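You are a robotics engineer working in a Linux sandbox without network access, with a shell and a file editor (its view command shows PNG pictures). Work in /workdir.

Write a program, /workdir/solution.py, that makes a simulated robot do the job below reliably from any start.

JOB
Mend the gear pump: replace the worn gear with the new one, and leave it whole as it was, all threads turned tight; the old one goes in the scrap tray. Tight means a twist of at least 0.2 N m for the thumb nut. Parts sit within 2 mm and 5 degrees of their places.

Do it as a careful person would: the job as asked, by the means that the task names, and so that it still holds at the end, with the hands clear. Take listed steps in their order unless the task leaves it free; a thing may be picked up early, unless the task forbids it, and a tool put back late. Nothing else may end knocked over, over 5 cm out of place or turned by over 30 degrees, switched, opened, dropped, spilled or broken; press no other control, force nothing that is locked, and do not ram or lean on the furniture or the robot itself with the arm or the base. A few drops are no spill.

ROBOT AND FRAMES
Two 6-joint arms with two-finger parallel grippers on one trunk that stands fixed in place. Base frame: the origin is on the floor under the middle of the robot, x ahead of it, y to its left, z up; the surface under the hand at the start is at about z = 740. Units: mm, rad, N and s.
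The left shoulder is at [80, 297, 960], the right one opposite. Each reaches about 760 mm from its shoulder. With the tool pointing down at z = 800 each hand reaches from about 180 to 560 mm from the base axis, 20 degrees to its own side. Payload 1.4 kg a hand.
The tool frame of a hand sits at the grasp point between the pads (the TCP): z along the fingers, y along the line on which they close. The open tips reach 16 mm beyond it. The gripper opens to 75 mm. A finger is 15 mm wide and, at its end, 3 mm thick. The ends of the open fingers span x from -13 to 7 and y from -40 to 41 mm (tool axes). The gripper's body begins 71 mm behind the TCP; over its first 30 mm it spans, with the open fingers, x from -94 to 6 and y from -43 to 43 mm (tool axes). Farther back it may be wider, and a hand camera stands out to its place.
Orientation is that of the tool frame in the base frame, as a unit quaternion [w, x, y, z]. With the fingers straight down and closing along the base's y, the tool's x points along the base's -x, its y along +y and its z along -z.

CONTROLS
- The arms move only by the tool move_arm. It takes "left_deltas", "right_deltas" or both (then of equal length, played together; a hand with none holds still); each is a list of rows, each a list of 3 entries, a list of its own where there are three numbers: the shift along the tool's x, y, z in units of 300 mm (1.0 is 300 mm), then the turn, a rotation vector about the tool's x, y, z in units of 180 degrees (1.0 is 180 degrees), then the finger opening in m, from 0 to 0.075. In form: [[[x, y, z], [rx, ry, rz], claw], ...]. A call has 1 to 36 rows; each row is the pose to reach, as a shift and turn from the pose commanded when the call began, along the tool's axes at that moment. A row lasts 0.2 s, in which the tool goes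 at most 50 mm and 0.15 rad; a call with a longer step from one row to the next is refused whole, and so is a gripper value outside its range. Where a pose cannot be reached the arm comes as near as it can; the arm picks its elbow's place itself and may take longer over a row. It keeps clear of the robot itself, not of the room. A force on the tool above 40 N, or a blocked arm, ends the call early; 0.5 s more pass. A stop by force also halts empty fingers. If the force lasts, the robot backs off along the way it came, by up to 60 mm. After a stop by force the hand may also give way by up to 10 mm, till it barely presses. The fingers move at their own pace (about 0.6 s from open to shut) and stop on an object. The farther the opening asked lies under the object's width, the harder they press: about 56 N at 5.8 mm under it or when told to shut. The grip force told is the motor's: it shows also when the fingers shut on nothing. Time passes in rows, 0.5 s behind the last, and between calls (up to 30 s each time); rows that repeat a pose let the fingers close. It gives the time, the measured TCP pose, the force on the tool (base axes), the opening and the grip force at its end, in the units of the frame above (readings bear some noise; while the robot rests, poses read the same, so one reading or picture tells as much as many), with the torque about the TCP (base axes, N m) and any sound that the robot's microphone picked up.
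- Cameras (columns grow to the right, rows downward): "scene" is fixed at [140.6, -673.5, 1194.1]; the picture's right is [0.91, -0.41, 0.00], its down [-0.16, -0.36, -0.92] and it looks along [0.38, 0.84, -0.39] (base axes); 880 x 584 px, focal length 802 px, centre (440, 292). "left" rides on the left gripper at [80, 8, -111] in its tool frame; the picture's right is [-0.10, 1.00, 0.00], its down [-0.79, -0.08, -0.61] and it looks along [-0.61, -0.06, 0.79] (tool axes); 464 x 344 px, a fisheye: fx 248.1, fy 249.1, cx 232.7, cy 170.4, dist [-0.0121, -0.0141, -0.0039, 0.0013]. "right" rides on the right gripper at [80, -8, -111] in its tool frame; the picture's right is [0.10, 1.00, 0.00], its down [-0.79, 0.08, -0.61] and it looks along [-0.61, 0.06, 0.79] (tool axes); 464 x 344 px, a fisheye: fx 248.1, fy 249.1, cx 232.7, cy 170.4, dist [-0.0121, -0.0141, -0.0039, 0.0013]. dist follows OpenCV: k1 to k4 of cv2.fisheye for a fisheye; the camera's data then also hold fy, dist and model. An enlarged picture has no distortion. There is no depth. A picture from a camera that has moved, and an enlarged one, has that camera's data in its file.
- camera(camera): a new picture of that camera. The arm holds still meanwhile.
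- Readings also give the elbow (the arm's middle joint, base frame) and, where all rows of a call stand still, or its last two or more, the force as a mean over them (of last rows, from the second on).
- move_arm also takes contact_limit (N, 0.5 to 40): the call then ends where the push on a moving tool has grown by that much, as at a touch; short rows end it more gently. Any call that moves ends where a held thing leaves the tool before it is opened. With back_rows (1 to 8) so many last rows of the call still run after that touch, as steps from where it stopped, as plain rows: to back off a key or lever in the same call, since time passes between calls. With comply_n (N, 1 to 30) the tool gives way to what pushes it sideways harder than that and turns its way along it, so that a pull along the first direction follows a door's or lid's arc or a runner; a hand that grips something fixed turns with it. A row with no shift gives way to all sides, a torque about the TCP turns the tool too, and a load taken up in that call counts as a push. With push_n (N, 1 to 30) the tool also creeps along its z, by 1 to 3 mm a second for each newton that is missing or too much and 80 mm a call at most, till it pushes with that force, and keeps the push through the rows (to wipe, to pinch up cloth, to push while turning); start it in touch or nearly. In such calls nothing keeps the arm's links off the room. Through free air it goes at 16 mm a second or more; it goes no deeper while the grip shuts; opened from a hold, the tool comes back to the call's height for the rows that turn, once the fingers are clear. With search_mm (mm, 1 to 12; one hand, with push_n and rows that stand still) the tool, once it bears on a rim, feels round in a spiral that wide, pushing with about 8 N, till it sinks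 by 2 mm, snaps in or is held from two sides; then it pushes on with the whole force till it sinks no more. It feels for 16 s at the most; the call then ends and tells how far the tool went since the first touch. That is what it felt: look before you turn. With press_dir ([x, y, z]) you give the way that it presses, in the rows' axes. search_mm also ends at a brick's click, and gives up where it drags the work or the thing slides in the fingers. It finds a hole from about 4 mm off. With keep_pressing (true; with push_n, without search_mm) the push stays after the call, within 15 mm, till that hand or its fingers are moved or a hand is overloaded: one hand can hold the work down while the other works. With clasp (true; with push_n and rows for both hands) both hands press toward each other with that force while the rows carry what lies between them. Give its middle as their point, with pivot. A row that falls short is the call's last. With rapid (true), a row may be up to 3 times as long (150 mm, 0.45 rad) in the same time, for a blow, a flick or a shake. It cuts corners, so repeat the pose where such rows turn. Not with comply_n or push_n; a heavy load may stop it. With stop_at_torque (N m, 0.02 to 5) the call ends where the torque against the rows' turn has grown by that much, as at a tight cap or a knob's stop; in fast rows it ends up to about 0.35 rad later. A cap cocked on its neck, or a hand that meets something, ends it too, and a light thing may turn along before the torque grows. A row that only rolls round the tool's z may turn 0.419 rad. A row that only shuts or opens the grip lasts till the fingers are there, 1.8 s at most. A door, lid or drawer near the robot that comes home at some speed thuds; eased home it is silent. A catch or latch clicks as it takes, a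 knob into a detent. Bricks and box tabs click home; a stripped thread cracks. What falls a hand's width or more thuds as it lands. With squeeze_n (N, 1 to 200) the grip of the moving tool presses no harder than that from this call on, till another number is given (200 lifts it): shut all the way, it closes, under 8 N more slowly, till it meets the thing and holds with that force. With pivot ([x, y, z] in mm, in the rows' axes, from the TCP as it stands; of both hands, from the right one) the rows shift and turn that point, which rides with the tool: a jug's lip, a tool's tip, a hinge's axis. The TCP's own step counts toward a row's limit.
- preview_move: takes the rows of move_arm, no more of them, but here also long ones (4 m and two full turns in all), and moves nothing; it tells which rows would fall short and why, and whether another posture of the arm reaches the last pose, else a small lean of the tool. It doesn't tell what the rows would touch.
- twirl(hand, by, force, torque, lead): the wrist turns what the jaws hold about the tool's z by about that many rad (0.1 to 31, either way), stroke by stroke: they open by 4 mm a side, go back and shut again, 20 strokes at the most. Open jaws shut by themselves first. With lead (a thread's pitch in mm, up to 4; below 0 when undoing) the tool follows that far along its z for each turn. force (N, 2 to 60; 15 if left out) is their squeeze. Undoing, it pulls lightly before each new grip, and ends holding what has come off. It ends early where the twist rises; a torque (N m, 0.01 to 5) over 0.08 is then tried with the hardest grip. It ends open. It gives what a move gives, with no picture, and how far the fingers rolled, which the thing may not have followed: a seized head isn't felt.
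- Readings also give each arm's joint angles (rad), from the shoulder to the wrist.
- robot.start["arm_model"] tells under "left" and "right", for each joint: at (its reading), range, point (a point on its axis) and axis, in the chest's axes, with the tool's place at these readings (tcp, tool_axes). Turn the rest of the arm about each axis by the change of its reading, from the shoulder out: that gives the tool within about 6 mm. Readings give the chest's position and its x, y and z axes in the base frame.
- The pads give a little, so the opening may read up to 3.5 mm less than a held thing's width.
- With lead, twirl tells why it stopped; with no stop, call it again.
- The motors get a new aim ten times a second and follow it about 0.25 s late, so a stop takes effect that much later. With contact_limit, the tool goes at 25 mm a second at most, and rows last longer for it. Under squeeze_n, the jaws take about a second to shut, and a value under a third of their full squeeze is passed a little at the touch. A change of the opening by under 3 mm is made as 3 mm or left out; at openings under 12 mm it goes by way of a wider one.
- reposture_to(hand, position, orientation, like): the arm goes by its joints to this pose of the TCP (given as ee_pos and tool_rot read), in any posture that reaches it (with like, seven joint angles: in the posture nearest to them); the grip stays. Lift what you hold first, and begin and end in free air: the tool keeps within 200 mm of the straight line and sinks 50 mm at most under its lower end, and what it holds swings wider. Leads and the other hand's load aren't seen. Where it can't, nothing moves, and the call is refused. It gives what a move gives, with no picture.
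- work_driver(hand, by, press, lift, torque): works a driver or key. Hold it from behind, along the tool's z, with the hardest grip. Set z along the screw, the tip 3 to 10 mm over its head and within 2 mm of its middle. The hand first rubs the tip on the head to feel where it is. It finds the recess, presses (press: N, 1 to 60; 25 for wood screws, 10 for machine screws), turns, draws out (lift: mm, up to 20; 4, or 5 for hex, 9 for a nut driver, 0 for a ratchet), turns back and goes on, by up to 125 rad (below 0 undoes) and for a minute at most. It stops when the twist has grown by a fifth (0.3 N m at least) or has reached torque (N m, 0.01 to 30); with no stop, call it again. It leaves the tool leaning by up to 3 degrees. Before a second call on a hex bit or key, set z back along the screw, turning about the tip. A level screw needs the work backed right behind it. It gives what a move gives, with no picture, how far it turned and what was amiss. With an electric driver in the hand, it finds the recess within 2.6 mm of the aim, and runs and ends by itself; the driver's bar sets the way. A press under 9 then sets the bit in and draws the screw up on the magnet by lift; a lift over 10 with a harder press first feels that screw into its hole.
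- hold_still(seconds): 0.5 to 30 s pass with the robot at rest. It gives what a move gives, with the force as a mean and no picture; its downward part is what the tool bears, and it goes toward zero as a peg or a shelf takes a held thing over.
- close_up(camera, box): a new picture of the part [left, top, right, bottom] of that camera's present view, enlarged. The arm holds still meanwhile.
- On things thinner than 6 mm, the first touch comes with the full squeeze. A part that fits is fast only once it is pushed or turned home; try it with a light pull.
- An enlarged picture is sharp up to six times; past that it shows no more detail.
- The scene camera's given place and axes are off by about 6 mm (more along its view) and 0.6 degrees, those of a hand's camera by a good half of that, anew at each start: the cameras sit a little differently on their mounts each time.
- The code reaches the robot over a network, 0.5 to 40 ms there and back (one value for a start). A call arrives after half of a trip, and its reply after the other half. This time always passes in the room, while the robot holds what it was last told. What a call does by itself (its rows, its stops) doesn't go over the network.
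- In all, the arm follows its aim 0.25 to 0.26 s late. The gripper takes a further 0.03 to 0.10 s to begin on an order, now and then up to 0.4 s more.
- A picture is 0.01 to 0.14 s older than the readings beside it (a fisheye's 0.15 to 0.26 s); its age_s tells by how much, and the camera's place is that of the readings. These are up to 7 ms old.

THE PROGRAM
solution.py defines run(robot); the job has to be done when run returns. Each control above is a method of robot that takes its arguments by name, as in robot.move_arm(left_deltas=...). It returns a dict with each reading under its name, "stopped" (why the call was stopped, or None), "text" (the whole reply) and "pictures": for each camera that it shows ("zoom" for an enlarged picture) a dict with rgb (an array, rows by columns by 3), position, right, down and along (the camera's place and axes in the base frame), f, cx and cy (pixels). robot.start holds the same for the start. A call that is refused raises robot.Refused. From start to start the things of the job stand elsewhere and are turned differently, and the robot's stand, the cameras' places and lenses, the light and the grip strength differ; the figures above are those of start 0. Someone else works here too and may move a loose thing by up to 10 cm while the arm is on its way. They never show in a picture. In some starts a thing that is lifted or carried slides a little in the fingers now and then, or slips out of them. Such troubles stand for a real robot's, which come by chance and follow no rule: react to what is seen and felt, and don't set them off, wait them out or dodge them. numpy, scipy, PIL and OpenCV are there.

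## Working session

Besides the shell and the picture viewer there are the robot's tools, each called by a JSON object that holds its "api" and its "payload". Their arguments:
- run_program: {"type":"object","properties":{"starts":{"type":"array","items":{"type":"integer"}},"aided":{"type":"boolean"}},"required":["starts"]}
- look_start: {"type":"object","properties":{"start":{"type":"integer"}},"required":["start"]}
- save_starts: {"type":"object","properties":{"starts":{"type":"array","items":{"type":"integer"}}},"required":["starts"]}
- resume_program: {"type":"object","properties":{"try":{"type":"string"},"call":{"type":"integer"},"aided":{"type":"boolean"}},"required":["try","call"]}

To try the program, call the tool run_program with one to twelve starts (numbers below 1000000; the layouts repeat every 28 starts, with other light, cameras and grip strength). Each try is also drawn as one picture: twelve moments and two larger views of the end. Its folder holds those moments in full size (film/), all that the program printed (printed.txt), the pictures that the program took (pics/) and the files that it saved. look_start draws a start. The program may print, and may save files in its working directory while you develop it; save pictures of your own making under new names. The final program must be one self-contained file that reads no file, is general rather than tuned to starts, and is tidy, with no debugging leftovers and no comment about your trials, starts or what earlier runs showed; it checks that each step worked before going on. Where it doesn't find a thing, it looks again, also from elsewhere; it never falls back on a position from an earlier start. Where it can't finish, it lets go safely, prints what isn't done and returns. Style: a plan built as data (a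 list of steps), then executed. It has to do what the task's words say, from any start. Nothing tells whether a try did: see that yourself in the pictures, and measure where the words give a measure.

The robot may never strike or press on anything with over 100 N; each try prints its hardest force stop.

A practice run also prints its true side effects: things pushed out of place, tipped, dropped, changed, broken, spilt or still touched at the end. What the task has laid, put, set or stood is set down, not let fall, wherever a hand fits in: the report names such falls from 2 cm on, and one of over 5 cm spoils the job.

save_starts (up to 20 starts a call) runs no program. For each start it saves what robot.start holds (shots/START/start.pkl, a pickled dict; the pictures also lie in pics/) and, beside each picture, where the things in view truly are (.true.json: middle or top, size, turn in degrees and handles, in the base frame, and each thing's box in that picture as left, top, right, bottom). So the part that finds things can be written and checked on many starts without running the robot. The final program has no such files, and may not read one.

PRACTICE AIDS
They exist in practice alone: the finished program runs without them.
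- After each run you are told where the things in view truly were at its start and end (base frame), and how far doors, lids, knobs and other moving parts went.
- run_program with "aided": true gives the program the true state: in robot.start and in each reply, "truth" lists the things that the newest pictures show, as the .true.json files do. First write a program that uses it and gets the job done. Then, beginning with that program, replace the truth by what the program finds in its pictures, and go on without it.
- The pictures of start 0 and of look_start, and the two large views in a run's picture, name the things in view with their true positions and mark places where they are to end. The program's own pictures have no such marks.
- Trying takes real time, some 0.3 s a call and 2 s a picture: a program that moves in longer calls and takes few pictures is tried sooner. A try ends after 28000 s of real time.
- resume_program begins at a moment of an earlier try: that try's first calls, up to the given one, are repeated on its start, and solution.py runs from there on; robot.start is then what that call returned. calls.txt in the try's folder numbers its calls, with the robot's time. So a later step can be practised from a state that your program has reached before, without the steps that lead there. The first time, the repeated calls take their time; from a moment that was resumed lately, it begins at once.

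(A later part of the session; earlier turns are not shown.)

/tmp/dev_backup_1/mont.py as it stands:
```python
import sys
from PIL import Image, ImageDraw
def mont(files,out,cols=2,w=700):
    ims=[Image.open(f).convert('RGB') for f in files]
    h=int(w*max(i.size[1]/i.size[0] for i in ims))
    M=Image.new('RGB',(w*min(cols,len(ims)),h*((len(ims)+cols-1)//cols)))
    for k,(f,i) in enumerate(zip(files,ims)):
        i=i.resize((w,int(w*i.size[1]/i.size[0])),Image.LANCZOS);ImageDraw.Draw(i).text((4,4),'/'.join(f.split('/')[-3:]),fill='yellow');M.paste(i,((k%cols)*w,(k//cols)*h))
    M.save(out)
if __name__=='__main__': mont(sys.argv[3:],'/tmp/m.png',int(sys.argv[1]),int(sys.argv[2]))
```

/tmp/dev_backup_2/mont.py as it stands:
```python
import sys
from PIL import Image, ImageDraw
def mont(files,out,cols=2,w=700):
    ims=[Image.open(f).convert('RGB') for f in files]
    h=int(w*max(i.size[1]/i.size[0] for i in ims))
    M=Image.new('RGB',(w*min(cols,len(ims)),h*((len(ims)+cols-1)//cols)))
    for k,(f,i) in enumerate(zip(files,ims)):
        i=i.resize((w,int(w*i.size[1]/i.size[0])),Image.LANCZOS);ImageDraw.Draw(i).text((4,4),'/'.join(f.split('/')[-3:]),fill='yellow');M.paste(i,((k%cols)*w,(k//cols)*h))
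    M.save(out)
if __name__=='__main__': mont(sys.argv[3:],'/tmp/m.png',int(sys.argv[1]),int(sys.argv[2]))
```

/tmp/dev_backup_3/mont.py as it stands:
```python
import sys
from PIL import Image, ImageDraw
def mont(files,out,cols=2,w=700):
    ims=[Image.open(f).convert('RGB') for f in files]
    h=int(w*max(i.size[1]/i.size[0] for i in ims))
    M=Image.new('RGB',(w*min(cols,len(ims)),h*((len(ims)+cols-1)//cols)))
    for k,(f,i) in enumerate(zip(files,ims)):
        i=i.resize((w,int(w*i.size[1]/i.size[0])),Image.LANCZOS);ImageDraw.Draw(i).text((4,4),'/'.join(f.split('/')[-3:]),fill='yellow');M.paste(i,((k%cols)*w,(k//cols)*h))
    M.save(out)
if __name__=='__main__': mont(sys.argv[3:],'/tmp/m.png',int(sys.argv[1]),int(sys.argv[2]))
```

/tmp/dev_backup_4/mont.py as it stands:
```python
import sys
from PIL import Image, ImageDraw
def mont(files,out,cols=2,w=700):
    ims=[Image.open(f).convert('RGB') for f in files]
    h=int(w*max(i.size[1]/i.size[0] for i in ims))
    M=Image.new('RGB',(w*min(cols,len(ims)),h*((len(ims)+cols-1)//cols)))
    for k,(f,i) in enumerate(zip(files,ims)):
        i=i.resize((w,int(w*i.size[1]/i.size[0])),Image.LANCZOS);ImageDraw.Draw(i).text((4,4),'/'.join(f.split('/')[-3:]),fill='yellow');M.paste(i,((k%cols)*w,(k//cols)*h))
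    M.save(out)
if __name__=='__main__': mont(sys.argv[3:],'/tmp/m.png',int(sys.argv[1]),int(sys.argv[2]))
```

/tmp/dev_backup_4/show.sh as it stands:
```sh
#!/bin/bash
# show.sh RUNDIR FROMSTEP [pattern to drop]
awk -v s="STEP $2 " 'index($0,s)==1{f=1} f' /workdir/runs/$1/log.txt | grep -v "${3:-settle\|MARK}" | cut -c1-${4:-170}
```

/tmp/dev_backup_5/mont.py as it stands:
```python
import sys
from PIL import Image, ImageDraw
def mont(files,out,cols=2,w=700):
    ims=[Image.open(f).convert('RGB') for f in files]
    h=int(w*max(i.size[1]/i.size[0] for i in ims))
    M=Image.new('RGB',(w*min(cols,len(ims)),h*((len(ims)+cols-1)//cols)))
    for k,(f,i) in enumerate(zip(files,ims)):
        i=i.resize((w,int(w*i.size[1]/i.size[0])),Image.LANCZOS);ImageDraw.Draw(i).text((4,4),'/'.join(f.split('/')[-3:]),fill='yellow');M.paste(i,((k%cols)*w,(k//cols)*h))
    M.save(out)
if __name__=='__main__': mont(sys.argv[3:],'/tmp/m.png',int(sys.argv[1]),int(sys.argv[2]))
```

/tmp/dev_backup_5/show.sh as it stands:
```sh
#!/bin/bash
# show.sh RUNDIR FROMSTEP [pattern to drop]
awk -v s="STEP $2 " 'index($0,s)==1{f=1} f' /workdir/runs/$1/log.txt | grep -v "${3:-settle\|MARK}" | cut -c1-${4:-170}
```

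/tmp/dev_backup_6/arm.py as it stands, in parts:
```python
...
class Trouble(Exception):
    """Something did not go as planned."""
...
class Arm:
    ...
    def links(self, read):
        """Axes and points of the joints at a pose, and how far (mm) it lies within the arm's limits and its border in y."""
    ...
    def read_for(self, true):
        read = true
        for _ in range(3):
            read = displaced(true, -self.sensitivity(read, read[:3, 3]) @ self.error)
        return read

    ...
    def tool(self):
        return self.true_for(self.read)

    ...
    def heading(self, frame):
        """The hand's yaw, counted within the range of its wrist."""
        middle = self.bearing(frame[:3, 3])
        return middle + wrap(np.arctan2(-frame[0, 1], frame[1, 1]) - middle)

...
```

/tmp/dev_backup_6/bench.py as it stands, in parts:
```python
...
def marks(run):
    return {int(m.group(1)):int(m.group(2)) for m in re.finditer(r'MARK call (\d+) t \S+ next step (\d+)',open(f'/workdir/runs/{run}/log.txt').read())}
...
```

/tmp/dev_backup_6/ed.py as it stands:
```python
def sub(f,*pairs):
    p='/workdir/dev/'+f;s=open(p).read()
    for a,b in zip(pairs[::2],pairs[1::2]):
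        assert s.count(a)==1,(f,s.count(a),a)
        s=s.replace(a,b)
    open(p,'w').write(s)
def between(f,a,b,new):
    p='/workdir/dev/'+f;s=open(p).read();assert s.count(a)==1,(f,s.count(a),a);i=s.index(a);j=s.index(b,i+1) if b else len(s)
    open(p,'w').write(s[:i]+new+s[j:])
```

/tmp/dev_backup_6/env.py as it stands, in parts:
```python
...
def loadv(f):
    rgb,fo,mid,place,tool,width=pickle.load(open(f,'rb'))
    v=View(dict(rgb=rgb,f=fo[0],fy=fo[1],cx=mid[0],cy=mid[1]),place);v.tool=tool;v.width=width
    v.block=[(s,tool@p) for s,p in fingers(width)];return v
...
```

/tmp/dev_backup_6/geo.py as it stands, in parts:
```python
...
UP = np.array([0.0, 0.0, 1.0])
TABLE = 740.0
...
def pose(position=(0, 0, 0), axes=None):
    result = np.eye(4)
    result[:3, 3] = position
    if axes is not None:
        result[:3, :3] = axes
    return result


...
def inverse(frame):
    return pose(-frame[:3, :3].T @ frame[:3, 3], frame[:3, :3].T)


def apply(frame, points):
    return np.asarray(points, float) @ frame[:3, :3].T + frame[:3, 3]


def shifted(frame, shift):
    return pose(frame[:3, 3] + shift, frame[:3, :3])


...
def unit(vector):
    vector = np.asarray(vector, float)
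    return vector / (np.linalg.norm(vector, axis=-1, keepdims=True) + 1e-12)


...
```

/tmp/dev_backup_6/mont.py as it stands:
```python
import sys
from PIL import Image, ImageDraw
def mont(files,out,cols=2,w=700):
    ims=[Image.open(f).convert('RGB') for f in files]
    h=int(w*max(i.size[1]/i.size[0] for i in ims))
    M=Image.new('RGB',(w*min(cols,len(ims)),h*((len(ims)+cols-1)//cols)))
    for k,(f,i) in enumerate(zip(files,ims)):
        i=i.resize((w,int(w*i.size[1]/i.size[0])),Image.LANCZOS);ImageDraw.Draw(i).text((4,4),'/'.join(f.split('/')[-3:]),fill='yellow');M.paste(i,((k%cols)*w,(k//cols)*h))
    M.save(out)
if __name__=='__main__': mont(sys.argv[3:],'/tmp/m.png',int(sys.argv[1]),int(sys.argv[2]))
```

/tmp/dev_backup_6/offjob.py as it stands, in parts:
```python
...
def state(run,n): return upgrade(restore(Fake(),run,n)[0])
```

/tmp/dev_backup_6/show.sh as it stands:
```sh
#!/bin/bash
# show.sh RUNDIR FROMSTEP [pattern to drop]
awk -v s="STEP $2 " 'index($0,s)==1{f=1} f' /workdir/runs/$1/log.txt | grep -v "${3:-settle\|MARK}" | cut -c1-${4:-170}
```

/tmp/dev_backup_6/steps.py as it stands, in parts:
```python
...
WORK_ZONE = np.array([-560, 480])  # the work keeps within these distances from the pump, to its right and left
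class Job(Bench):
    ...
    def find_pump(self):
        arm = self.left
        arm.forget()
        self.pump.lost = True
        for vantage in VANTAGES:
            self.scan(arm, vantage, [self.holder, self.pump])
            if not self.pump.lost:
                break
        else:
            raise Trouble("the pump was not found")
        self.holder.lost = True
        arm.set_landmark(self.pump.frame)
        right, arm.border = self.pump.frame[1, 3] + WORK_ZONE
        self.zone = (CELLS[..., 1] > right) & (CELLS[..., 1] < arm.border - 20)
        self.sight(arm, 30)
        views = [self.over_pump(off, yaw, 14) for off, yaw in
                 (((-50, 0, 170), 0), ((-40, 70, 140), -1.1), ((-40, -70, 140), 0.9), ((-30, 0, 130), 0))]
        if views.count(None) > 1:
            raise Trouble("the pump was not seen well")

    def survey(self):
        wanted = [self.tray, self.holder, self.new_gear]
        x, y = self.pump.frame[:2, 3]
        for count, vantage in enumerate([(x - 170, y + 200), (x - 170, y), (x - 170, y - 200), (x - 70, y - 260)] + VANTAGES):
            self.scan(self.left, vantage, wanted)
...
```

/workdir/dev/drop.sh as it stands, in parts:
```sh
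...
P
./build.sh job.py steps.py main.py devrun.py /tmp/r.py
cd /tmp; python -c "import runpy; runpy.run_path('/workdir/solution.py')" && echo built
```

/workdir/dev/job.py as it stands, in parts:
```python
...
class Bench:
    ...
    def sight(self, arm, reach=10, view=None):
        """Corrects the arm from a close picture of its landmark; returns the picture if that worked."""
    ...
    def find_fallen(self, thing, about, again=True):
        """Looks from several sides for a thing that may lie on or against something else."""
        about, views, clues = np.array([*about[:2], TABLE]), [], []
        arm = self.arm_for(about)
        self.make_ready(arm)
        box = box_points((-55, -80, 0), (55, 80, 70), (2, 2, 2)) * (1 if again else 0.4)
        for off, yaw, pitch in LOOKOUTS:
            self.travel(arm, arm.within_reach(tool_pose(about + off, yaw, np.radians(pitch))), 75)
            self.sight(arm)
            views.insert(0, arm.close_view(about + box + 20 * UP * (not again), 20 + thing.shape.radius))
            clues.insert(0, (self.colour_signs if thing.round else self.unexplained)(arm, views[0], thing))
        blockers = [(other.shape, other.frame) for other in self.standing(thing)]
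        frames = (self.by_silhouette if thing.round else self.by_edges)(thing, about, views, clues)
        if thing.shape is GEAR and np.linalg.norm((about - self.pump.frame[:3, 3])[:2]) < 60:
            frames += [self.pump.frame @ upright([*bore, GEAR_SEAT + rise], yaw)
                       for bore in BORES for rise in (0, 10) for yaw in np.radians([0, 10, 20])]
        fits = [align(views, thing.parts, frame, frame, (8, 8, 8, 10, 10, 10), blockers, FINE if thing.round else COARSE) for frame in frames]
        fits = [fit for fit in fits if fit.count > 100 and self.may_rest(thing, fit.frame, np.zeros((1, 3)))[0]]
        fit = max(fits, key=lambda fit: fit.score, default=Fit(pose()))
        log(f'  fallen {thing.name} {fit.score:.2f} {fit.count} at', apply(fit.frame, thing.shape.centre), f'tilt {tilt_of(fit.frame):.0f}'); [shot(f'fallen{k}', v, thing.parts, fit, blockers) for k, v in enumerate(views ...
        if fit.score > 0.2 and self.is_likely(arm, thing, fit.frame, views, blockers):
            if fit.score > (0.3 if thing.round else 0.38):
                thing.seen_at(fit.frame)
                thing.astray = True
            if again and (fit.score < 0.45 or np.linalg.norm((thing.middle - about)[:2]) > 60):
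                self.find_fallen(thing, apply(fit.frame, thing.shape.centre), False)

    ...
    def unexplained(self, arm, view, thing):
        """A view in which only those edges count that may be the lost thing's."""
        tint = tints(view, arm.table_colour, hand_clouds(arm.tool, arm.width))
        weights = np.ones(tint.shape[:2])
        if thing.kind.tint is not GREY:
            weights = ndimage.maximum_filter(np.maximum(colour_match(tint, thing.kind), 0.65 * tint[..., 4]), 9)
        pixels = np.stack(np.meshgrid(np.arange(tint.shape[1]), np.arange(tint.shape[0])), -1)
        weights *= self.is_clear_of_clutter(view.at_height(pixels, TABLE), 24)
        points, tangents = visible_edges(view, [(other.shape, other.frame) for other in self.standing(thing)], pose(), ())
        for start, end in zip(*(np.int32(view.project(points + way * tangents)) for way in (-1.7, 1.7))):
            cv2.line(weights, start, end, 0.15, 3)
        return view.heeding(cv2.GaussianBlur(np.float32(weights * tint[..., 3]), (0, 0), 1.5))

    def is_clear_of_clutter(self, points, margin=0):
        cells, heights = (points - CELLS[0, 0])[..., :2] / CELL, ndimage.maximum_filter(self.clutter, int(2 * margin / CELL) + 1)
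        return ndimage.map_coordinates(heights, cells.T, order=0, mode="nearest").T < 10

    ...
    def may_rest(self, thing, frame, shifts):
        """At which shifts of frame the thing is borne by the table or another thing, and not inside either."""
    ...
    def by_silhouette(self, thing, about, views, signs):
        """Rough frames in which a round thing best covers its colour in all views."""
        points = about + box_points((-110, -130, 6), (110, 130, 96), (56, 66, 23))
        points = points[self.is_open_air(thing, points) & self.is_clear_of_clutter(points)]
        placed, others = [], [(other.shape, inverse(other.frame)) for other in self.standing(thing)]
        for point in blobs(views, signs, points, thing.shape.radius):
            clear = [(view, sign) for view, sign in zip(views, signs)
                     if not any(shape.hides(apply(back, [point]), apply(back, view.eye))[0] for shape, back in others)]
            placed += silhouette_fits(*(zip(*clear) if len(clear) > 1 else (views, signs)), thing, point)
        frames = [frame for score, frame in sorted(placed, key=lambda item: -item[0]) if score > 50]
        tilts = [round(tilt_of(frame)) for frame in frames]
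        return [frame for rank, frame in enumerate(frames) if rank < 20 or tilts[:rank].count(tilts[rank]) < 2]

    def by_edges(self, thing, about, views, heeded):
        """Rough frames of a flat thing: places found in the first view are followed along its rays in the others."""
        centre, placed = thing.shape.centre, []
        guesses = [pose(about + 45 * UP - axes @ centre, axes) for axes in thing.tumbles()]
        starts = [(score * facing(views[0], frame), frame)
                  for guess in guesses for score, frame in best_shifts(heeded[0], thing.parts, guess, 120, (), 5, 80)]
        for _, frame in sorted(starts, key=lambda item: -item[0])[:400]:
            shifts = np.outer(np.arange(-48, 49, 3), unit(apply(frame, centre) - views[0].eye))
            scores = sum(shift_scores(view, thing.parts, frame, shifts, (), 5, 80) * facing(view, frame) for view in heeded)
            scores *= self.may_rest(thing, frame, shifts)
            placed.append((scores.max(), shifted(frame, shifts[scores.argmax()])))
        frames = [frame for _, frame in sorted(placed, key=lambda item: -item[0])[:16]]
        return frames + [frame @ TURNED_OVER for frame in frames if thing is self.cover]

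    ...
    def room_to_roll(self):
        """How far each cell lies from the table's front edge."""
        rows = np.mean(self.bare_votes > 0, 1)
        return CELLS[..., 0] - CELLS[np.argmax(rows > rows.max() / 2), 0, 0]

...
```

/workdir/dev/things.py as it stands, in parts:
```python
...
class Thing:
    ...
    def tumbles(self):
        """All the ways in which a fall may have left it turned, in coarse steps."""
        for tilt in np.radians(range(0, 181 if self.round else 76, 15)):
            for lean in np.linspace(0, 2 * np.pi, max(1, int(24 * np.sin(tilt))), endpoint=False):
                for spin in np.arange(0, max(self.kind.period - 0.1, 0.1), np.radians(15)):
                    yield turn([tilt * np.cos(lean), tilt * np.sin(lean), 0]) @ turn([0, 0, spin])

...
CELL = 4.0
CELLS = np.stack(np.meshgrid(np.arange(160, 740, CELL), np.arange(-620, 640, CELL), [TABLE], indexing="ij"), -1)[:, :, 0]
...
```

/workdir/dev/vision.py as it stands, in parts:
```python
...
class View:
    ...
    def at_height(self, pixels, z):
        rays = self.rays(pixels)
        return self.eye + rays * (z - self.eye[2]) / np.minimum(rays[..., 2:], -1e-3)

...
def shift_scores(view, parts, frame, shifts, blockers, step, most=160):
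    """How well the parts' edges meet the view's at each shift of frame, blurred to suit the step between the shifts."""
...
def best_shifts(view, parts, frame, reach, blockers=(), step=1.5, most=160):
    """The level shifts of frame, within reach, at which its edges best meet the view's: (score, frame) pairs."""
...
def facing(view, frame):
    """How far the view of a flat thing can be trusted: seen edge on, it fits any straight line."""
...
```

```bash
cd /workdir; ls runs/053_start152/o | grep "fallen0.jpg" | tr '\n' ' '; ls runs/053_start152/o | grep "fallen0.jpg" | sed -n 2p | cut -c1-4 > /tmp/f; python dev/mont.py 4 400 runs/053_start152/o/$(cat /tmp/f)_fallen[0-3].jpg; dev/show.sh 053_start152 15 'settle\|sight\|lifted\|colour\|MARK\|slide\|look cover False' 230 | tail -n +13 | cut -c1-230 | grep -v "fallen cover 0.[012]" | head -50
```

```text
0739_fallen0.jpg 0773_fallen0.jpg 0797_fallen0.jpg 0834_fallen0.jpg 0859_fallen0.jpg 0883_fallen0.jpg 0907_fallen0.jpg 0933_fallen0.jpg 0951_fallen0.jpg 0988_fallen0.jpg 1005_fallen0.jpg 1030_fallen0.jpg 1054_fallen0.jpg 1079_fallen0.jpg 1096_fallen0.jpg 1219_fallen0.jpg 1256_fallen0.jpg 1273_fallen0.jpg 1298_fallen0.jpg 1322_fallen0.jpg 1352_fallen0.jpg 1370_fallen0.jpg 1395_fallen0.jpg 1419_fallen0.jpg 1443_fallen0.jpg 1468_fallen0.jpg 1485_fallen0.jpg 1608_fallen0.jpg 1645_fallen0.jpg 1670_fallen0.jpg 1694_fallen0.jpg 1711_fallen0.jpg 1735_fallen0.jpg 1760_fallen0.jpg 1777_fallen0.jpg 1900_fallen0.jpg 1937_fallen0.jpg 1954_fallen0.jpg 1979_fallen0.jpg 2003_fallen0.jpg 2020_fallen0.jpg 2044_fallen0.jpg 2069_fallen0.jpg 2192_fallen0.jpg 2229_fallen0.jpg 2254_fallen0.jpg 2278_fallen0.jpg 2302_fallen0.jpg 2327_fallen0.jpg 2344_fallen0.jpg 2467_fallen0.jpg 2484_fallen0.jpg    STOP left the left forearm leant on something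, up to 17 N | stops so far: 1 | stopped in row 9 (left hand): the arm was blocked; the commanded pose is now the measured one
TROUBLE the left arm stopped in row 9 (left hand): the arm was blocked; the commanded pose is now the measured one
   STOP left left hand out of reach, approached as far as the arm can: row 8 (row 8: the arm would meet the robot's body; short by 11.0 mm and 0.07 rad) | stops so far: 1
  fallen cover 0.32 963 at [275.1  443.73 760.69] tilt 130
  look scrap tray True 0.66 331/331 at [ 589.2  -184.02  744.6 ] tilt 4 yaw 90
  fallen cover 0.30 895 at [ 501.49 -219.04  780.91] tilt 127
   STOP left left hand out of reach, approached as far as the arm can: row 11 (row 11: joint 4 at its end (1 is at the shoulder); short by 12.0 mm and 0.0 rad) | stops so far: 1
  look scrap tray True 0.67 331/331 at [ 588.95 -183.73  744.24] tilt 4 yaw 90
TROUBLE the cover was not found
  look scrap tray True 0.67 331/331 at [ 589.29 -184.6   744.52] tilt 4 yaw 90
  fallen cover 0.32 962 at [ 257.77 -256.3   776.42] tilt 122
   STOP left the left forearm leant on something, up to 10 N | stops so far: 2 | stopped in row 5 (left hand): the arm was blocked; the commanded pose is now the measured one
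TROUBLE the left arm stopped in row 5 (left hand): the arm was blocked; the commanded pose is now the measured one
   STOP left left hand out of reach, approached as far as the arm can: row 8 (row 8: the arm would meet the robot's body; short by 6.0 mm and 0.035 rad) | stops so far: 2
  fallen cover 0.33 958 at [275.23 503.57 762.07] tilt 131
   STOP left left hand out of reach, approached as far as the arm can: row 11 (row 11: joint 4 at its end (1 is at the shoulder); short by 11.0 mm and 0.0 rad) | stops so far: 2
   STOP left left hand out of reach, approached as far as the arm can: row 11 (row 11: joint 4 at its end (1 is at the shoulder); short by 10.0 mm and 0.0 rad) | stops so far: 2
  look scrap tray True 0.66 331/331 at [ 589.05 -184.26  744.47] tilt 4 yaw 90
TROUBLE the cover was not found
  look scrap tray True 0.68 331/331 at [ 588.77 -184.16  744.39] tilt 4 yaw 90
   STOP left left hand out of reach, approached as far as the arm can: row 11 (row 11: joint 4 at its end (1 is at the shoulder); short by 10.0 mm and 0.0 rad) | stops so far: 2
  look scrap tray True 0.69 331/331 at [ 589.22 -183.88  744.32] tilt 4 yaw 90
TROUBLE the cover was not found
  look scrap tray True 0.68 331/331 at [ 588.61 -183.73  744.38] tilt 4 yaw 90
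  fallen cover 0.31 835 at [ 258.39 -320.05  773.87] tilt 122
   STOP left left hand out of reach, approached as far as the arm can: row 11 (row 11: joint 4 at its end (1 is at the shoulder); short by 11.0 mm and 0.0 rad) | stops so far: 2
  look scrap tray True 0.67 331/331 at [ 589.15 -184.12  744.73] tilt 4 yaw 90
TROUBLE the cover was not found
  look scrap tray True 0.65 331/331 at [ 589.03 -183.72  744.15] tilt 4 yaw 90
  fallen cover 0.30 925 at [266.48 -57.2  772.11] tilt 126
   STOP left left hand out of reach, approached as far as the arm can: row 11 (row 11: joint 4 at its end (1 is at the shoulder); short by 10.0 mm and 0.0 rad) | stops so far: 2
  look scrap tray True 0.67 331/331 at [ 589.33 -184.55  744.69] tilt 4 yaw 90
  fallen cover 0.50 1029 at [544.09 265.7  758.51] tilt 170
  relay cover by left to [360.   4. 740.] 180 cost 1.14 [-63.43  10.  ] (4, 56, 8, False, 14, 0, 20, 0) goal pitch 10.0
  look cover True 0.60 250/250 at [544.06 266.81 765.09] tilt 169 yaw 153
  look cover True 0.64 246/246 at [543.95 267.24 765.73] tilt 169 yaw 150
  closed on cover w 55.8 F [-1.8  0.3 -0.5] [-0.03 -0.03  0.03]
  held cover 0.64 197 moved [-1.2  0.  -0.4  0.2  0.2  0.1] tilt 179.8 w 55.8
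  down [ 0.5 -0.2  3.6  0.1 -0.4  0.2] [-0.7  0.9  5.8]
  look cover True 0.62 260/260 at [361.58   4.18 763.58] tilt 178 yaw 171
  direct cover cost inf [0. 0.]
  relay cover by left to [484. 528. 745.] 72 cost 7.94 [-49.45  45.  ] (4, 56, 8, False, 14, 0, 20, 0) goal pitch -65.0
  look cover True 0.71 189/189 at [363.19   3.38 764.43] tilt 179 yaw 128
  look cover True 0.66 184/184 at [362.68   4.05 765.19] tilt 179 yaw 120
  closed on cover w 56.0 F [ 0.2  0.4 -0.2] [0.05 0.06 0.01]
  held cover 0.56 125 moved [-0.5 -0.3 -0.2  0.6 -0.2  0.5] tilt 75.5 w 56.0
  down [-1.6 -2.4 -3.3 -0.7 -0.4  0.5] [-1.  -0.1  1.2]
  look cover True 0.73 401/401 at [490.93 484.35 740.88] tilt 2 yaw 13
  direct cover cost 2.40 [103.3  15. ]
  look cover True 0.65 383/383 at [492.41 482.91 738.74] tilt 2 yaw -167
```

View /tmp/m.png

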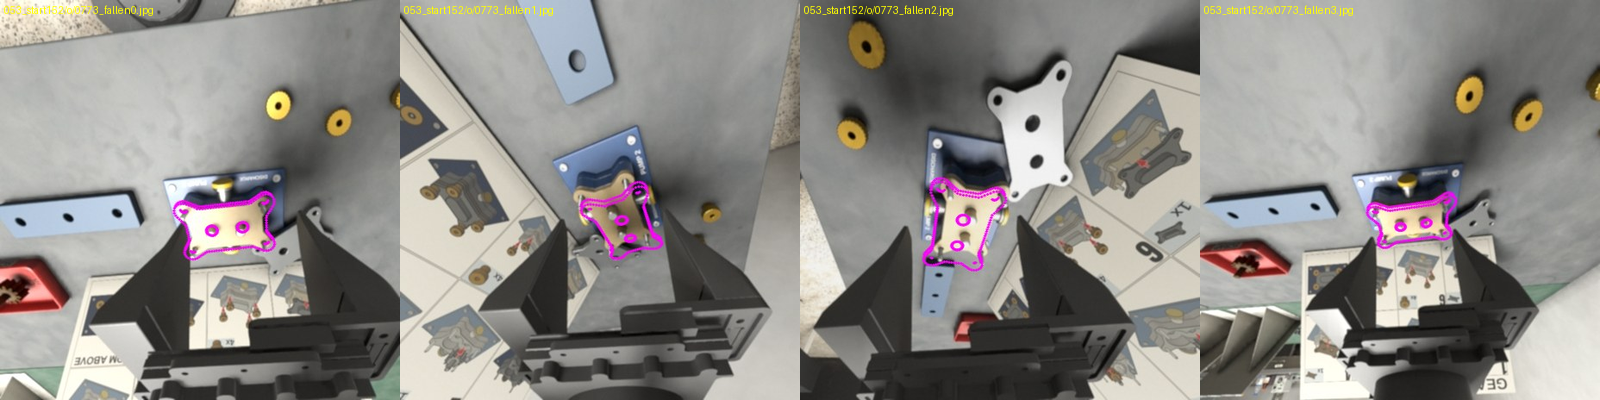

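```bash
cd /workdir; grep -n "leant" runs/053_start152/calls.txt | cut -c1-400; grep -l "leant" runs/*/log.txt | tr '\n' ' '; ls runs/053_start152/film | head -20; sed -n 140,311p dev/arm.py
```

```text
runs/038_start117/log.txt runs/041_start124/log.txt runs/053_start152/log.txt 00_1269s.png
01_1410s.png
02_1651s.png
03_1849s.png
04_2063s.png
05_2420s.png
06_2711s.png
07_3182s.png
08_3528s.png
09_3914s.png
10_4570s.png
11_4904s.png
        return best[1]

    def learn(self, slopes, miss, noise):
        moved = difference(self.read, self.last_sight)
        kept = np.exp(-(np.linalg.norm(moved[:3]) + 200 * np.linalg.norm(moved[3:])) / 400 - 0.15)
        fade = np.r_[np.ones(9), np.full(9, kept), np.ones(3)]
        self.doubt = self.doubt * np.outer(fade, fade) + np.diag(np.r_[np.zeros(9), self.PLAY ** 2, 0, 0, 0] * (1 - fade ** 2))
        miss = miss + slopes @ (self.error * (1 - fade))
        gain = self.doubt @ slopes.T @ np.linalg.inv(slopes @ self.doubt @ slopes.T + noise)
        self.error = self.error * fade + gain @ miss
        self.doubt = self.doubt - gain @ slopes @ self.doubt
        self.last_sight = self.read

    def forget(self):
        """Drops the landmark and all that its sights have told."""
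        self.landmark, self.error, self.doubt = None, np.zeros(21), self.first_doubt.copy()

    def set_landmark(self, frame):
        self.landmark = upright([*frame[:2, 3], TABLE], yaw_of(frame))
        self.doubt[18:, :] = self.doubt[:, 18:] = 0
        self.doubt[18:, 18:] = np.diag([40.0, 40.0, 0.3]) ** 2

    def anchor(self, fit):
        """Corrects the arm, and the landmark's place, from a fit of the landmark."""
        point = apply(fit.frame, fit.centre)
        miss = np.r_[apply(self.landmark, fit.centre) - point, difference(self.landmark, fit.frame)[3:]]
        noise = np.linalg.inv(fit.information + np.eye(6) * 1e-3) + np.diag(np.r_[0.1, 0.1, 0.15, [0.002] * 3] ** 2)
        slopes = self.sensitivity(self.read, point)
        slopes[[0, 1, 5], [18, 19, 20]] = -1
        self.learn(slopes, miss, noise)
        x, y, yaw = self.error[18:]
        self.landmark = nudged(self.landmark, np.array([x, y, 0, 0, 0, yaw]), fit.centre)
        self.error[18:] = 0

    def command_for(self, goal):
        slopes = self.sensitivity(goal, goal[:3, 3])[:, :6]
        wrench = np.r_[self.effort, cross(goal[:3, :3] @ self.lever, self.effort)]
        return displaced(goal, self.trim + slopes @ (slopes.T @ wrench / self.STIFFNESS))

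    def send(self, commands, opening=None, **options):
        """Plays poses of the motors, one a row; returns why they were cut short, if they were."""
        self.opening = self.opening if opening is None else float(np.clip(opening, 0, 75))
        poses = [self.command]
        for command in commands:
            start, step = poses[-1], difference(command, poses[-1])
            count = int(max(np.linalg.norm(step[:3]) / 48, np.linalg.norm(step[3:]) / 0.148)) + 1
            poses += [displaced(start, step * (k + 1) / count) for k in range(count)]
        for first in range(1, len(poses), 36):
            way = poses[first - 1:first + 36]
            steps = [inverse(way[0]) @ command for command in way[1:]]
            rows = [[list(step[:3, 3] / 300), list(turn_vector(step[:3, :3]) / np.pi), self.opening / 1000] for step in steps]
            reply = self.robot.move_arm(**{self.side + "_deltas": rows}, **options)
            self.take_readings(reply)
            self.command = way[-1]
            if reply["stopped"] or "approached as far as" in reply["text"] or "ound" in reply["text"]: log('   STOP', self.side, short(reply)[:400])  #DEV
            if reply["stopped"] or "approached as far as" in reply["text"]:
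                self.command = self.goal = self.read
                if "the commanded pose is now the measured one" not in reply["text"]:
                    self.take_up_command(nearest_on(way, self.read))
                if reply["stopped"] and "torque grew" not in reply["stopped"]:
                    self.pause(1)
                    raise Trouble(f"the {self.side} arm {reply['stopped']}")
                self.check_hold()
                return reply["stopped"] or "out of reach"
        self.check_hold()
        return None

    def take_up_command(self, guess):
        """After rows that fell short it isn't told what the motors now aim at: this gives them a known aim nearby."""
        inward = unit((self.base - self.read[:3, 3]) * [1, 1, 0])
        for command in (shifted(self.read, inward * step) for step in (0, 3, 10)):
            x, y, z, w = Rotation.from_matrix(command[:3, :3]).as_quat()
            with contextlib.suppress(self.robot.Refused):
                self.take_readings(self.robot.reposture_to(
                    hand=self.side, position=list(command[:3, 3]), orientation=[w, x, y, z], like=self.joints))
                self.command = self.goal = command
                return
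        log('   RESYNC REFUSED')  #DEV
        self.command = guess

    def check_hold(self):
        if self.held and self.width < self.held_width - 5:
            thing, self.held = self.held, None
            log('   SLIP', thing.name, 'at', (self.tool @ self.hold)[:3, 3], 'since', round(_R[0].t - getattr(self, 't0', 0), 1), 'from', thing.frame[:3, 3], 'call', _R[0].n)  #DEV
            thing.frame, thing.lost, thing.astray = self.tool @ self.hold, True, True
            self.relax()
            raise Trouble(f"the {thing.name} slipped out of the fingers")

    def way(self, start, end, pace=30, depth=0, swing=0.14):
        """True poses, a row apart, that take the point at depth along a straight line."""
        points = [apply(frame, [0, 0, depth]) for frame in (start, end)]
        yaws = [self.heading(frame) for frame in (start, end)]
        tips = [turn([0, 0, -yaw]) @ frame[:3, :3] for yaw, frame in zip(yaws, (start, end))]
        tipping = turn_vector(tips[1] @ tips[0].T)
        angle = np.hypot(yaws[1] - yaws[0], np.linalg.norm(tipping))
        count = int(np.ceil(max(np.linalg.norm(points[1] - points[0]) / pace, angle / swing, 1e-3)))
        poses = []
        for share in np.arange(1, count + 1) / count:
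            axes = turn([0, 0, yaws[0] + share * (yaws[1] - yaws[0])]) @ turn(share * tipping) @ tips[0]
            poses.append(pose(points[0] + share * (points[1] - points[0]) - depth * axes[:, 2], axes))
        return poses

    def move(self, *targets, opening=None, pace=30, depth=0, swing=0.14, **options):
        poses = [self.aim]
        for target in targets:
            poses += self.way(poses[-1], target, pace, depth, swing)
        commands = [self.command_for(self.read_for(frame)) for frame in poses[1:]]
        self.goal = self.read_for(poses[-1])
        return self.send(commands + commands[-1:], opening, **options)

    def settle(self, *targets, within=1.5, height=2.0, tries=5, **options):
        """Moves through free air and works off what sag and friction leave of the way."""
        stopped, trim, miss = self.move(*targets, **options), self.trim, np.full(6, np.inf)
        for count in range(tries + 1):
            before, miss = miss, difference(self.goal, self.read)
            near = max(np.linalg.norm(miss[:2]), np.linalg.norm(miss[3:]) * 50) < within and abs(miss[2]) < height
            blocked = miss[2] < -8 and abs(miss[2] - before[2]) < 1
            if stopped or near or blocked or count == tries:
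                break
            self.trim = self.trim + 0.7 * miss
            self.trim /= max(1, np.linalg.norm(self.trim[:3]) / 22, np.linalg.norm(self.trim[3:]) / 0.08)
            stopped = self.send([self.command_for(self.goal)])
        log('    settle', count, near, dd(miss), 'trim', dd(self.trim))  #DEV
        if not stopped and not near and np.linalg.norm(miss[:3]) > 4.5:
            self.trim = trim
            stopped = self.send([self.command_for(self.goal)])
        return stopped

    def exert(self, *efforts):
        """Changes the force that the hand exerts, a row for each value, without changing its goal."""
        commands = []
        for self.effort in np.array(efforts, float):
            commands.append(self.command_for(self.goal))
        return self.send(commands)

    def relax(self):
        """Takes the place where the hand has got to for its goal, so that it doesn't jump when it lets go."""
        self.goal = self.read
        self.exert(np.zeros(3))

    def pause(self, seconds=0.5):
        self.take_readings(self.robot.hold_still(seconds=seconds))
        self.check_hold()

    def grip(self, opening):
        return self.send([self.command_for(self.goal)], opening)

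    def wide_view(self):
        return View(self.robot.camera(camera=self.side)["pictures"][self.side], self.tool @ self.mount)

    def close_view(self, points, margin):
        """An enlarged picture of some points in the room, with a margin (mm) about them."""
        place = self.tool @ self.mount
        lens = View(self.lens, place)
        pixels, border = lens.project(points), margin * lens.scale(points.mean(0))
        size = np.array(lens.rgb.shape[1::-1])
        low = np.clip(pixels.min(0) - border, 0, size - 40)
        high = np.clip(pixels.max(0) + border, low + 40, size)
        return View(self.robot.close_up(camera=self.side, box=[*map(int, low), *map(int, high)])["pictures"]["zoom"], place)

    def fingers(self):
        return [(shape, self.tool @ place) for shape, place in fingers(self.width)]

    def calibrate(self):
        """Finds how the camera sits on its mount from the open fingertips; tells if both were seen well."""
        view = self.close_view(apply(self.tool, OPEN_TIPS.points), 14)
        guesses = [pose([0, 0, depth]) for depth in range(-16, 17, 4)]
        fit = search([view.seen_from(self.mount)], [(OPEN_TIPS, pose())], guesses, 18, [6, 6, 6, 0.2, 0.2, 0.2], step=1, tries=14)
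        if fit.score > 0.75:
            self.mount = inverse(fit.frame) @ self.mount
        log('calibrate', self.side, round(fit.score, 2), self.mount[:3, 3])  #DEV
        return fit.score > 0.75
```

```bash
cd /workdir; sed -n 930,950p runs/053_start152/calls.txt | cut -c1-260; grep -B3 "leant" runs/038_start117/log.txt runs/041_start124/log.txt | cut -c1-200; python dev/mont.py 3 560 runs/053_start152/o/0933_fallen0.jpg runs/053_start152/o/0933_fallen2.jpg runs/053_start152/film/01_1410s.png
```

```text
930 1710.0 s move_arm
931 1711.0 s hold_still
932 1711.0 s close_up
933 1711.2 s close_up
934 1737.5 s move_arm
935 1738.5 s hold_still
936 1738.5 s close_up
937 1738.8 s close_up
938 1741.0 s move_arm
939 1741.8 s reposture_to
940 1742.8 s hold_still
941 1742.8 s close_up
942 1743.7 s close_up
943 1747.9 s move_arm
944 1748.9 s hold_still
945 1749.0 s close_up
946 1749.1 s close_up
947 1750.0 s move_arm
948 1753.0 s move_arm
949 1754.0 s hold_still
950 1754.0 s close_up
runs/038_start117/log.txt-  closed on cover w 55.7 F [3.2 0.8 0.8] [ 0.05  0.07 -0.04]
runs/038_start117/log.txt-  lifted [-3.4 -2.   6.4 -0.3  0.9  0.4] [ 0.1 -0.6 -5.3]
runs/038_start117/log.txt-    settle 1 True [-0.3  1.3  0.5  0.1  0.2 -0.1] trim [ 0.2  0.1  2.8  0.  -0.4 -0. ]
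runs/038_start117/log.txt:   STOP left the left forearm leant on something, up to 39 N | hardest press of base, trunk or arm so far: 35 N | stops so far: 1 | stopped in row 29 (left hand): the arm was
runs/038_start117/log.txt-TROUBLE the left arm stopped in row 29 (left hand): the arm was blocked; the commanded pose is now the measured one
runs/038_start117/log.txt:   STOP left the left forearm leant on something, up to 29 N | hardest press of base, trunk or arm so far: 35 N | stops so far: 2 | stopped in row 4 (left hand): the arm was 
runs/038_start117/log.txt-TROUBLE the left arm stopped in row 4 (left hand): the arm was blocked (forearm on something outside); the commanded pose is now the measured one
runs/038_start117/log.txt:   STOP left the left forearm leant on something, up to 29 N | hardest press of base, trunk or arm so far: 35 N | stops so far: 3 | stopped in row 5 (left hand): the arm was 
runs/038_start117/log.txt-TROUBLE the left arm stopped in row 5 (left hand): the arm was blocked (forearm on something outside); the commanded pose is now the measured one
runs/038_start117/log.txt:   STOP left the left forearm leant on something, up to 46 N | hardest press of base, trunk or arm so far: 38 N | stops so far: 4 | stopped in row 5 (left hand): the arm was 
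runs/038_start117/log.txt-TROUBLE the left arm stopped in row 5 (left hand): the arm was blocked (forearm on something outside); the commanded pose is now the measured one
runs/038_start117/log.txt:   STOP left the left forearm leant on something, up to 24 N | hardest press of base, trunk or arm so far: 38 N | stops so far: 5 | stopped in row 4 (left hand): the arm was 
runs/038_start117/log.txt-TROUBLE the left arm stopped in row 4 (left hand): the arm was blocked; the commanded pose is now the measured one
runs/038_start117/log.txt:   STOP left the left forearm leant on something, up to 23 N | hardest press of base, trunk or arm so far: 38 N | stops so far: 6 | stopped in row 5 (left hand): the arm was 
--
runs/041_start124/log.txt-   STOP left left hand out of reach, approached as far as the arm can: row 11 (row 11: joint 4 at its end (1 is at the shoulder); short by 15.0 mm and 0.0 rad)
runs/041_start124/log.txt-  sight 0.55 732 corr [-0.4  3.2  1.6  0.3 -0.1  0.4]
runs/041_start124/log.txt-  fallen cover 0.10 946 at [584.65 660.7  782.22] tilt 50
runs/041_start124/log.txt:   STOP left the left forearm leant on something, up to 11 N | stops so far: 1 | stopped in row 20 (left hand): the arm was blocked; the commanded pose is now the measured on
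--
runs/041_start124/log.txt-  sight 0.54 712 corr [-1.   3.8  0.   0.5  0.1 -0.1]
runs/041_start124/log.txt-  fallen cover 0.21 1022 at [501.97 696.15 802.  ] tilt 83
runs/041_start124/log.txt-    colour 0.98 taken False
runs/041_start124/log.txt:   STOP left the left forearm leant on something, up to 14 N | stops so far: 2 | stopped in row 15 (left hand): the arm was blocked; the commanded pose is now the measured on
--
runs/041_start124/log.txt-   STOP left left hand out of reach, approached as far as the arm can: row 11 (row 11: joint 4 at its end (1 is at the shoulder); short by 17.0 mm and 0.0 rad) | stops so far
runs/041_start124/log.txt-  sight 0.55 731 corr [-0.2  1.9  1.   0.2 -0.   0.3]
runs/041_start124/log.txt-  fallen cover 0.18 992 at [598.29 680.26 769.82] tilt 51
runs/041_start124/log.txt:   STOP left the left forearm leant on something, up to 10 N | stops so far: 3 | stopped in row 20 (left hand): the arm was blocked; the commanded pose is now the measured on
--
runs/041_start124/log.txt-   STOP left left hand out of reach, approached as far as the arm can: row 11 (row 11: joint 4 at its end (1 is at the shoulder); short by 16.0 mm and 0.0 rad) | stops so far
runs/041_start124/log.txt-  sight 0.55 731 corr [-0.2  1.8  1.1  0.2 -0.1  0.3]
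runs/041_start124/log.txt-  fallen cover 0.20 964 at [597.08 681.62 767.81] tilt 50
runs/041_start124/log.txt:   STOP left the left forearm leant on something, up to 19 N | stops so far: 4 | stopped in row 21 (left hand): the arm was blocked; the commanded pose is now the measured on
```

View /tmp/m.png

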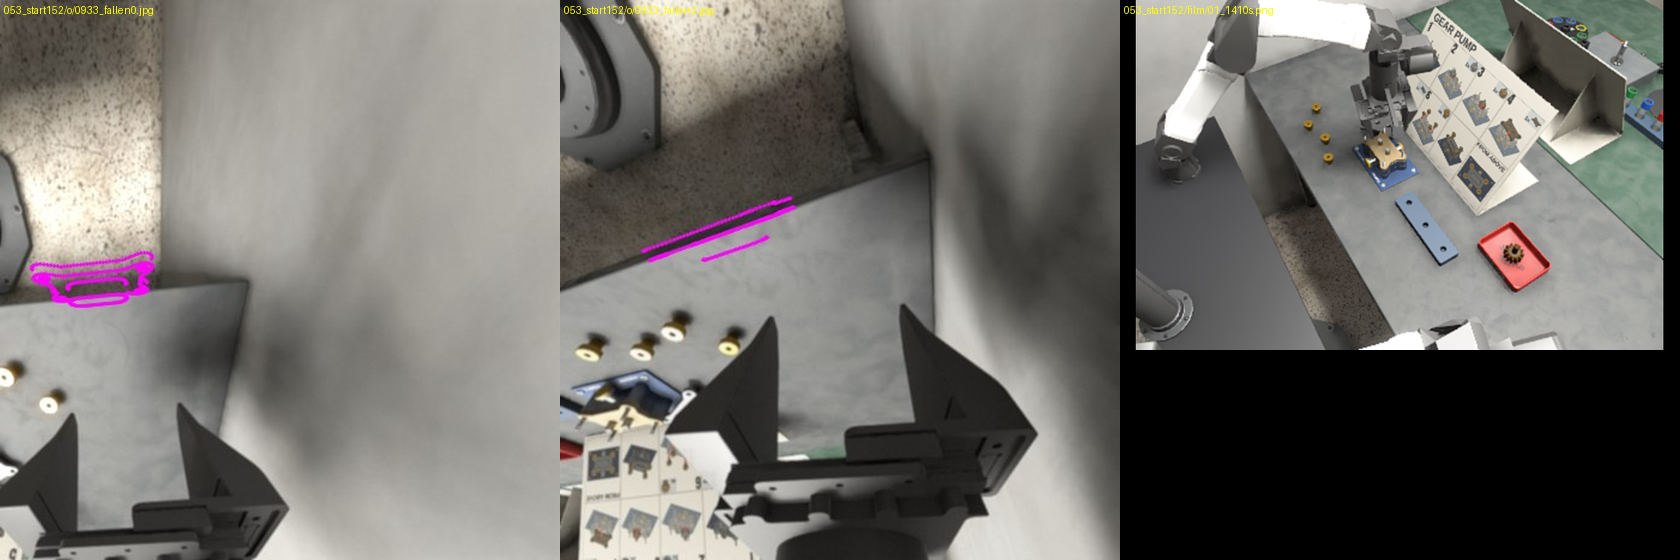

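```bash
cd /workdir; ls runs/053_start152/o | grep "^09[3-6]" | grep pkl | tr '\n' ' '; sed -n 950,962p runs/053_start152/calls.txt; cat > /tmp/t.py <<'E'
exec(open('/workdir/dev/bench.py').read())
job=state('049_start152',702);arm=job.left;print('border',arm.border)
for f in sorted(glob.glob('/workdir/runs/053_start152/o/09[1-7]*.pkl')):
    if 'sight' in f: continue
    v=loadv(f)[0];tool=v.place@inverse(arm.mount);_,P,s=arm.links(arm.read_for(tool))
    print(f[-18:],tool[:3,3].round(),round(np.degrees(arm.heading(tool))),'elbow',P[2].round(),'pitch',P[3].round(),'wrist',P[4].round(),round(s))
E
python /tmp/t.py
```

```text
0932_sight.pkl 0933_fallen0.pkl 0933_fallen1.pkl 0933_fallen2.pkl 0933_fallen3.pkl 0936_sight.pkl 0941_sight.pkl 0945_sight.pkl 0950_sight.pkl 0951_fallen0.pkl 0951_fallen1.pkl 0951_fallen2.pkl 0951_fallen3.pkl 0956_cover.pkl 0957_cover.pkl 0958_cover.pkl 0963_scraptray.pkl 0965_sight.pkl 0968_sight.pkl 950 1754.0 s close_up
951 1754.2 s close_up
952 1780.5 s move_arm
953 1783.6 s move_arm
954 1784.6 s hold_still
955 1784.6 s camera
956 1784.8 s close_up
957 1785.7 s close_up
958 1786.5 s close_up
959 1790.0 s move_arm
960 1793.5 s move_arm
961 1794.5 s hold_still
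962 1794.5 s camera
border 679.9366104824151
2/o/0914_cover.pkl [444. 220. 976.] 0 elbow [ 201.  270. 1193.] pitch [ 447.  217. 1218.] wrist [ 457.  215. 1145.] 29
2/o/0915_cover.pkl [444. 220. 976.] 0 elbow [ 201.  270. 1193.] pitch [ 447.  217. 1218.] wrist [ 457.  215. 1145.] 29
2/o/0916_cover.pkl [444. 220. 976.] 0 elbow [ 201.  270. 1193.] pitch [ 447.  217. 1218.] wrist [ 457.  215. 1145.] 29
o/0933_fallen0.pkl [377. 548. 918.] 1 elbow [ 230.  409. 1151.] pitch [ 443.  545. 1152.] wrist [ 437.  541. 1078.] 8
o/0933_fallen1.pkl [368. 532. 885.] 75 elbow [ 175.  387. 1193.] pitch [ 369.  535. 1127.] wrist [ 375.  540. 1054.] 49
o/0933_fallen2.pkl [320. 609. 888.] -12 elbow [ 167.  416. 1185.] pitch [ 334.  597. 1131.] wrist [ 337.  600. 1057.] 11
o/0933_fallen3.pkl [337. 597. 888.] 0 elbow [ 165.  408. 1189.] pitch [ 335.  584. 1131.] wrist [ 343.  592. 1057.] 32
o/0951_fallen0.pkl [348. 528. 915.] 0 elbow [ 203.  391. 1177.] pitch [ 414.  526. 1149.] wrist [ 408.  522. 1076.] 25
o/0951_fallen1.pkl [267. 455. 885.] 74 elbow [  81.  316. 1224.] pitch [ 266.  460. 1129.] wrist [ 272.  465. 1055.] 97
o/0951_fallen2.pkl [147. 413. 886.] -49 elbow [  -8.  226. 1195.] pitch [ 158.  406. 1131.] wrist [ 155.  403. 1057.] 42
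o/0951_fallen3.pkl [238. 525. 887.] 0 elbow [  87.  333. 1223.] pitch [ 237.  514. 1131.] wrist [ 243.  521. 1057.] 97
2/o/0956_cover.pkl [402. 329. 975.] 0 elbow [ 157.  307. 1212.] pitch [ 409.  324. 1217.] wrist [ 419.  325. 1144.] 40
2/o/0957_cover.pkl [402. 329. 975.] 0 elbow [ 157.  307. 1212.] pitch [ 409.  324. 1217.] wrist [ 419.  325. 1144.] 40
2/o/0958_cover.pkl [402. 329. 975.] 0 elbow [ 157.  307. 1212.] pitch [ 409.  324. 1217.] wrist [ 419.  325. 1144.] 40
0963_scraptray.pkl [ 482. -216.  976.] 11 elbow [ 231.   97. 1058.] pitch [ 487. -207. 1217.] wrist [ 491. -211. 1143.] -176
```

```bash
cd /workdir/dev; python - <<'E'
from ed import *
sub('job.py','weights *= self.is_clear_of_clutter(view.at_height(pixels, TABLE), 24)','weights *= self.is_open_table(view.at_height(pixels, TABLE), 24)',
'''    def is_clear_of_clutter(self, points, margin=0):
        cells, heights = (points - CELLS[0, 0])[..., :2] / CELL, ndimage.maximum_filter(self.clutter, int(2 * margin / CELL) + 1)
        return ndimage.map_coordinates(heights, cells.T, order=0, mode="nearest").T < 10''',
'''    def is_open_table(self, points, margin=0):
        """Whether points lie over the table's work zone, clear of clutter and of its front edge."""
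        free = np.float32(self.zone & (self.clutter < 10) & (self.room_to_roll() > -12))
        free = ndimage.minimum_filter(free, int(2 * margin / CELL) + 1)
        return ndimage.map_coordinates(free, ((points - CELLS[0, 0])[..., :2] / CELL).T, order=0, mode="nearest").T > 0''',
'self.is_clear_of_clutter(points)]','self.is_open_table(points)]',
'''        fits = [fit for fit in fits if fit.count > 100 and self.may_rest(thing, fit.frame, np.zeros((1, 3)))[0]]
''','''        fits = [fit for fit in fits if fit.count > 100 and self.may_rest(thing, fit.frame, np.zeros((1, 3)))[0]]
''',
'''        """Rough frames of a flat thing: places found in the first view are followed along its rays in the others."""
        centre, placed = thing.shape.centre, []
        guesses = [pose(about + 45 * UP - axes @ centre, axes) for axes in thing.tumbles()]
        starts = [(score * facing(views[0], frame), frame)
                  for guess in guesses for score, frame in best_shifts(heeded[0], thing.parts, guess, 120, (), 5, 80)]
        for _, frame in sorted(starts, key=lambda item: -item[0])[:400]:
            shifts = np.outer(np.arange(-48, 49, 3), unit(apply(frame, centre) - views[0].eye))
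            scores = sum(shift_scores(view, thing.parts, frame, shifts, (), 5, 80) * facing(view, frame) for view in heeded)
            scores *= self.may_rest(thing, frame, shifts)
            placed.append((scores.max(), shifted(frame, shifts[scores.argmax()])))
        frames = [frame for _, frame in sorted(placed, key=lambda item: -item[0])[:16]]
''','''        """Rough frames of a flat thing: places found in one view are followed along its rays in the others."""
        centre, frames = thing.shape.centre, []
        guesses = [pose(about + 45 * UP - axes @ centre, axes) for axes in thing.tumbles()]
        for first in heeded[:3]:
            placed = []
            starts = [(score * facing(first, frame), frame)
                      for guess in guesses for score, frame in best_shifts(first, thing.parts, guess, 120, (), 5, 80)]
            for _, frame in sorted(starts, key=lambda item: -item[0])[:250]:
                shifts = np.outer(np.arange(-48, 49, 3), unit(apply(frame, centre) - first.eye))
                scores = sum(shift_scores(view, thing.parts, frame, shifts, (), 5, 80) * facing(view, frame) for view in heeded)
                scores *= self.may_rest(thing, frame, shifts)
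                placed.append((scores.max(), shifted(frame, shifts[scores.argmax()])))
            frames += [frame for _, frame in sorted(placed, key=lambda item: -item[0])[:10]]
''')
sub('steps.py','''        right, arm.border = self.pump.frame[1, 3] + WORK_ZONE
        self.zone = (CELLS[..., 1] > right) & (CELLS[..., 1] < arm.border - 20)
        self.sight(arm, 30)
''','''        self.sight(arm, 30)
''','''            raise Trouble("the pump was not seen well")

    def survey(self):
''','''            raise Trouble("the pump was not seen well")
        right, arm.border = self.pump.frame[1, 3] + WORK_ZONE
        self.zone = (CELLS[..., 1] > right) & (CELLS[..., 1] < arm.border - 20)

    def survey(self):
''')
E
cat > /tmp/t.py <<'E'
exec(open('/workdir/dev/bench.py').read())
for d in sorted(glob.glob('/workdir/runs/049_*')+glob.glob('/workdir/runs/045_*')):
    run=d.split('/')[-1];M=marks(run);job=state(run,sorted(M)[4]);print(run,round(job.left.border-job.pump.frame[1,3]),job.pump.frame[:2,3].round(), round(CELLS[0,0,0]-job.room_to_roll()[0,0]-job.pump.frame[0,3]))
E
python /tmp/t.py; python - <<'E'
import re
s=open('/workdir/dev/bench.py').read()
print('ok')
E
head -3 ../runs/053_start152/log.txt
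```

```text
045_start142 452 [532. 181.] -196
045_start143 469 [491. 234.] -195
045_start144 477 [553. 131.] -201
045_start145 489 [547. 130.] -199
045_start146 489 [440. 174.] -200
045_start147 452 [424. 276.] -200
045_start148 473 [388. 181.] -228
045_start149 472 [487.  79.] -199
045_start150 479 [540. 182.] -200
045_start151 472 [534. 229.] -198
049_start152 501 [494. 179.] -202
049_start153 468 [539. 232.] -199
049_start154 470 [385. 280.] -225
049_start155 468 [437. 281.] -277
049_start156 488 [441. 177.] -197
049_start157 484 [491. 228.] -199
049_start158 461 [534. 130.] -198
049_start159 479 [433. 282.] -197
049_start160 482 [494. 231.] -198
049_start161 488 [497. 132.] -201
ok
MARK call 721 t 1271.1 next step 15
STEP 15 put the cover back call 721 t 1271.1
  sight FAILED 0.40 863
```

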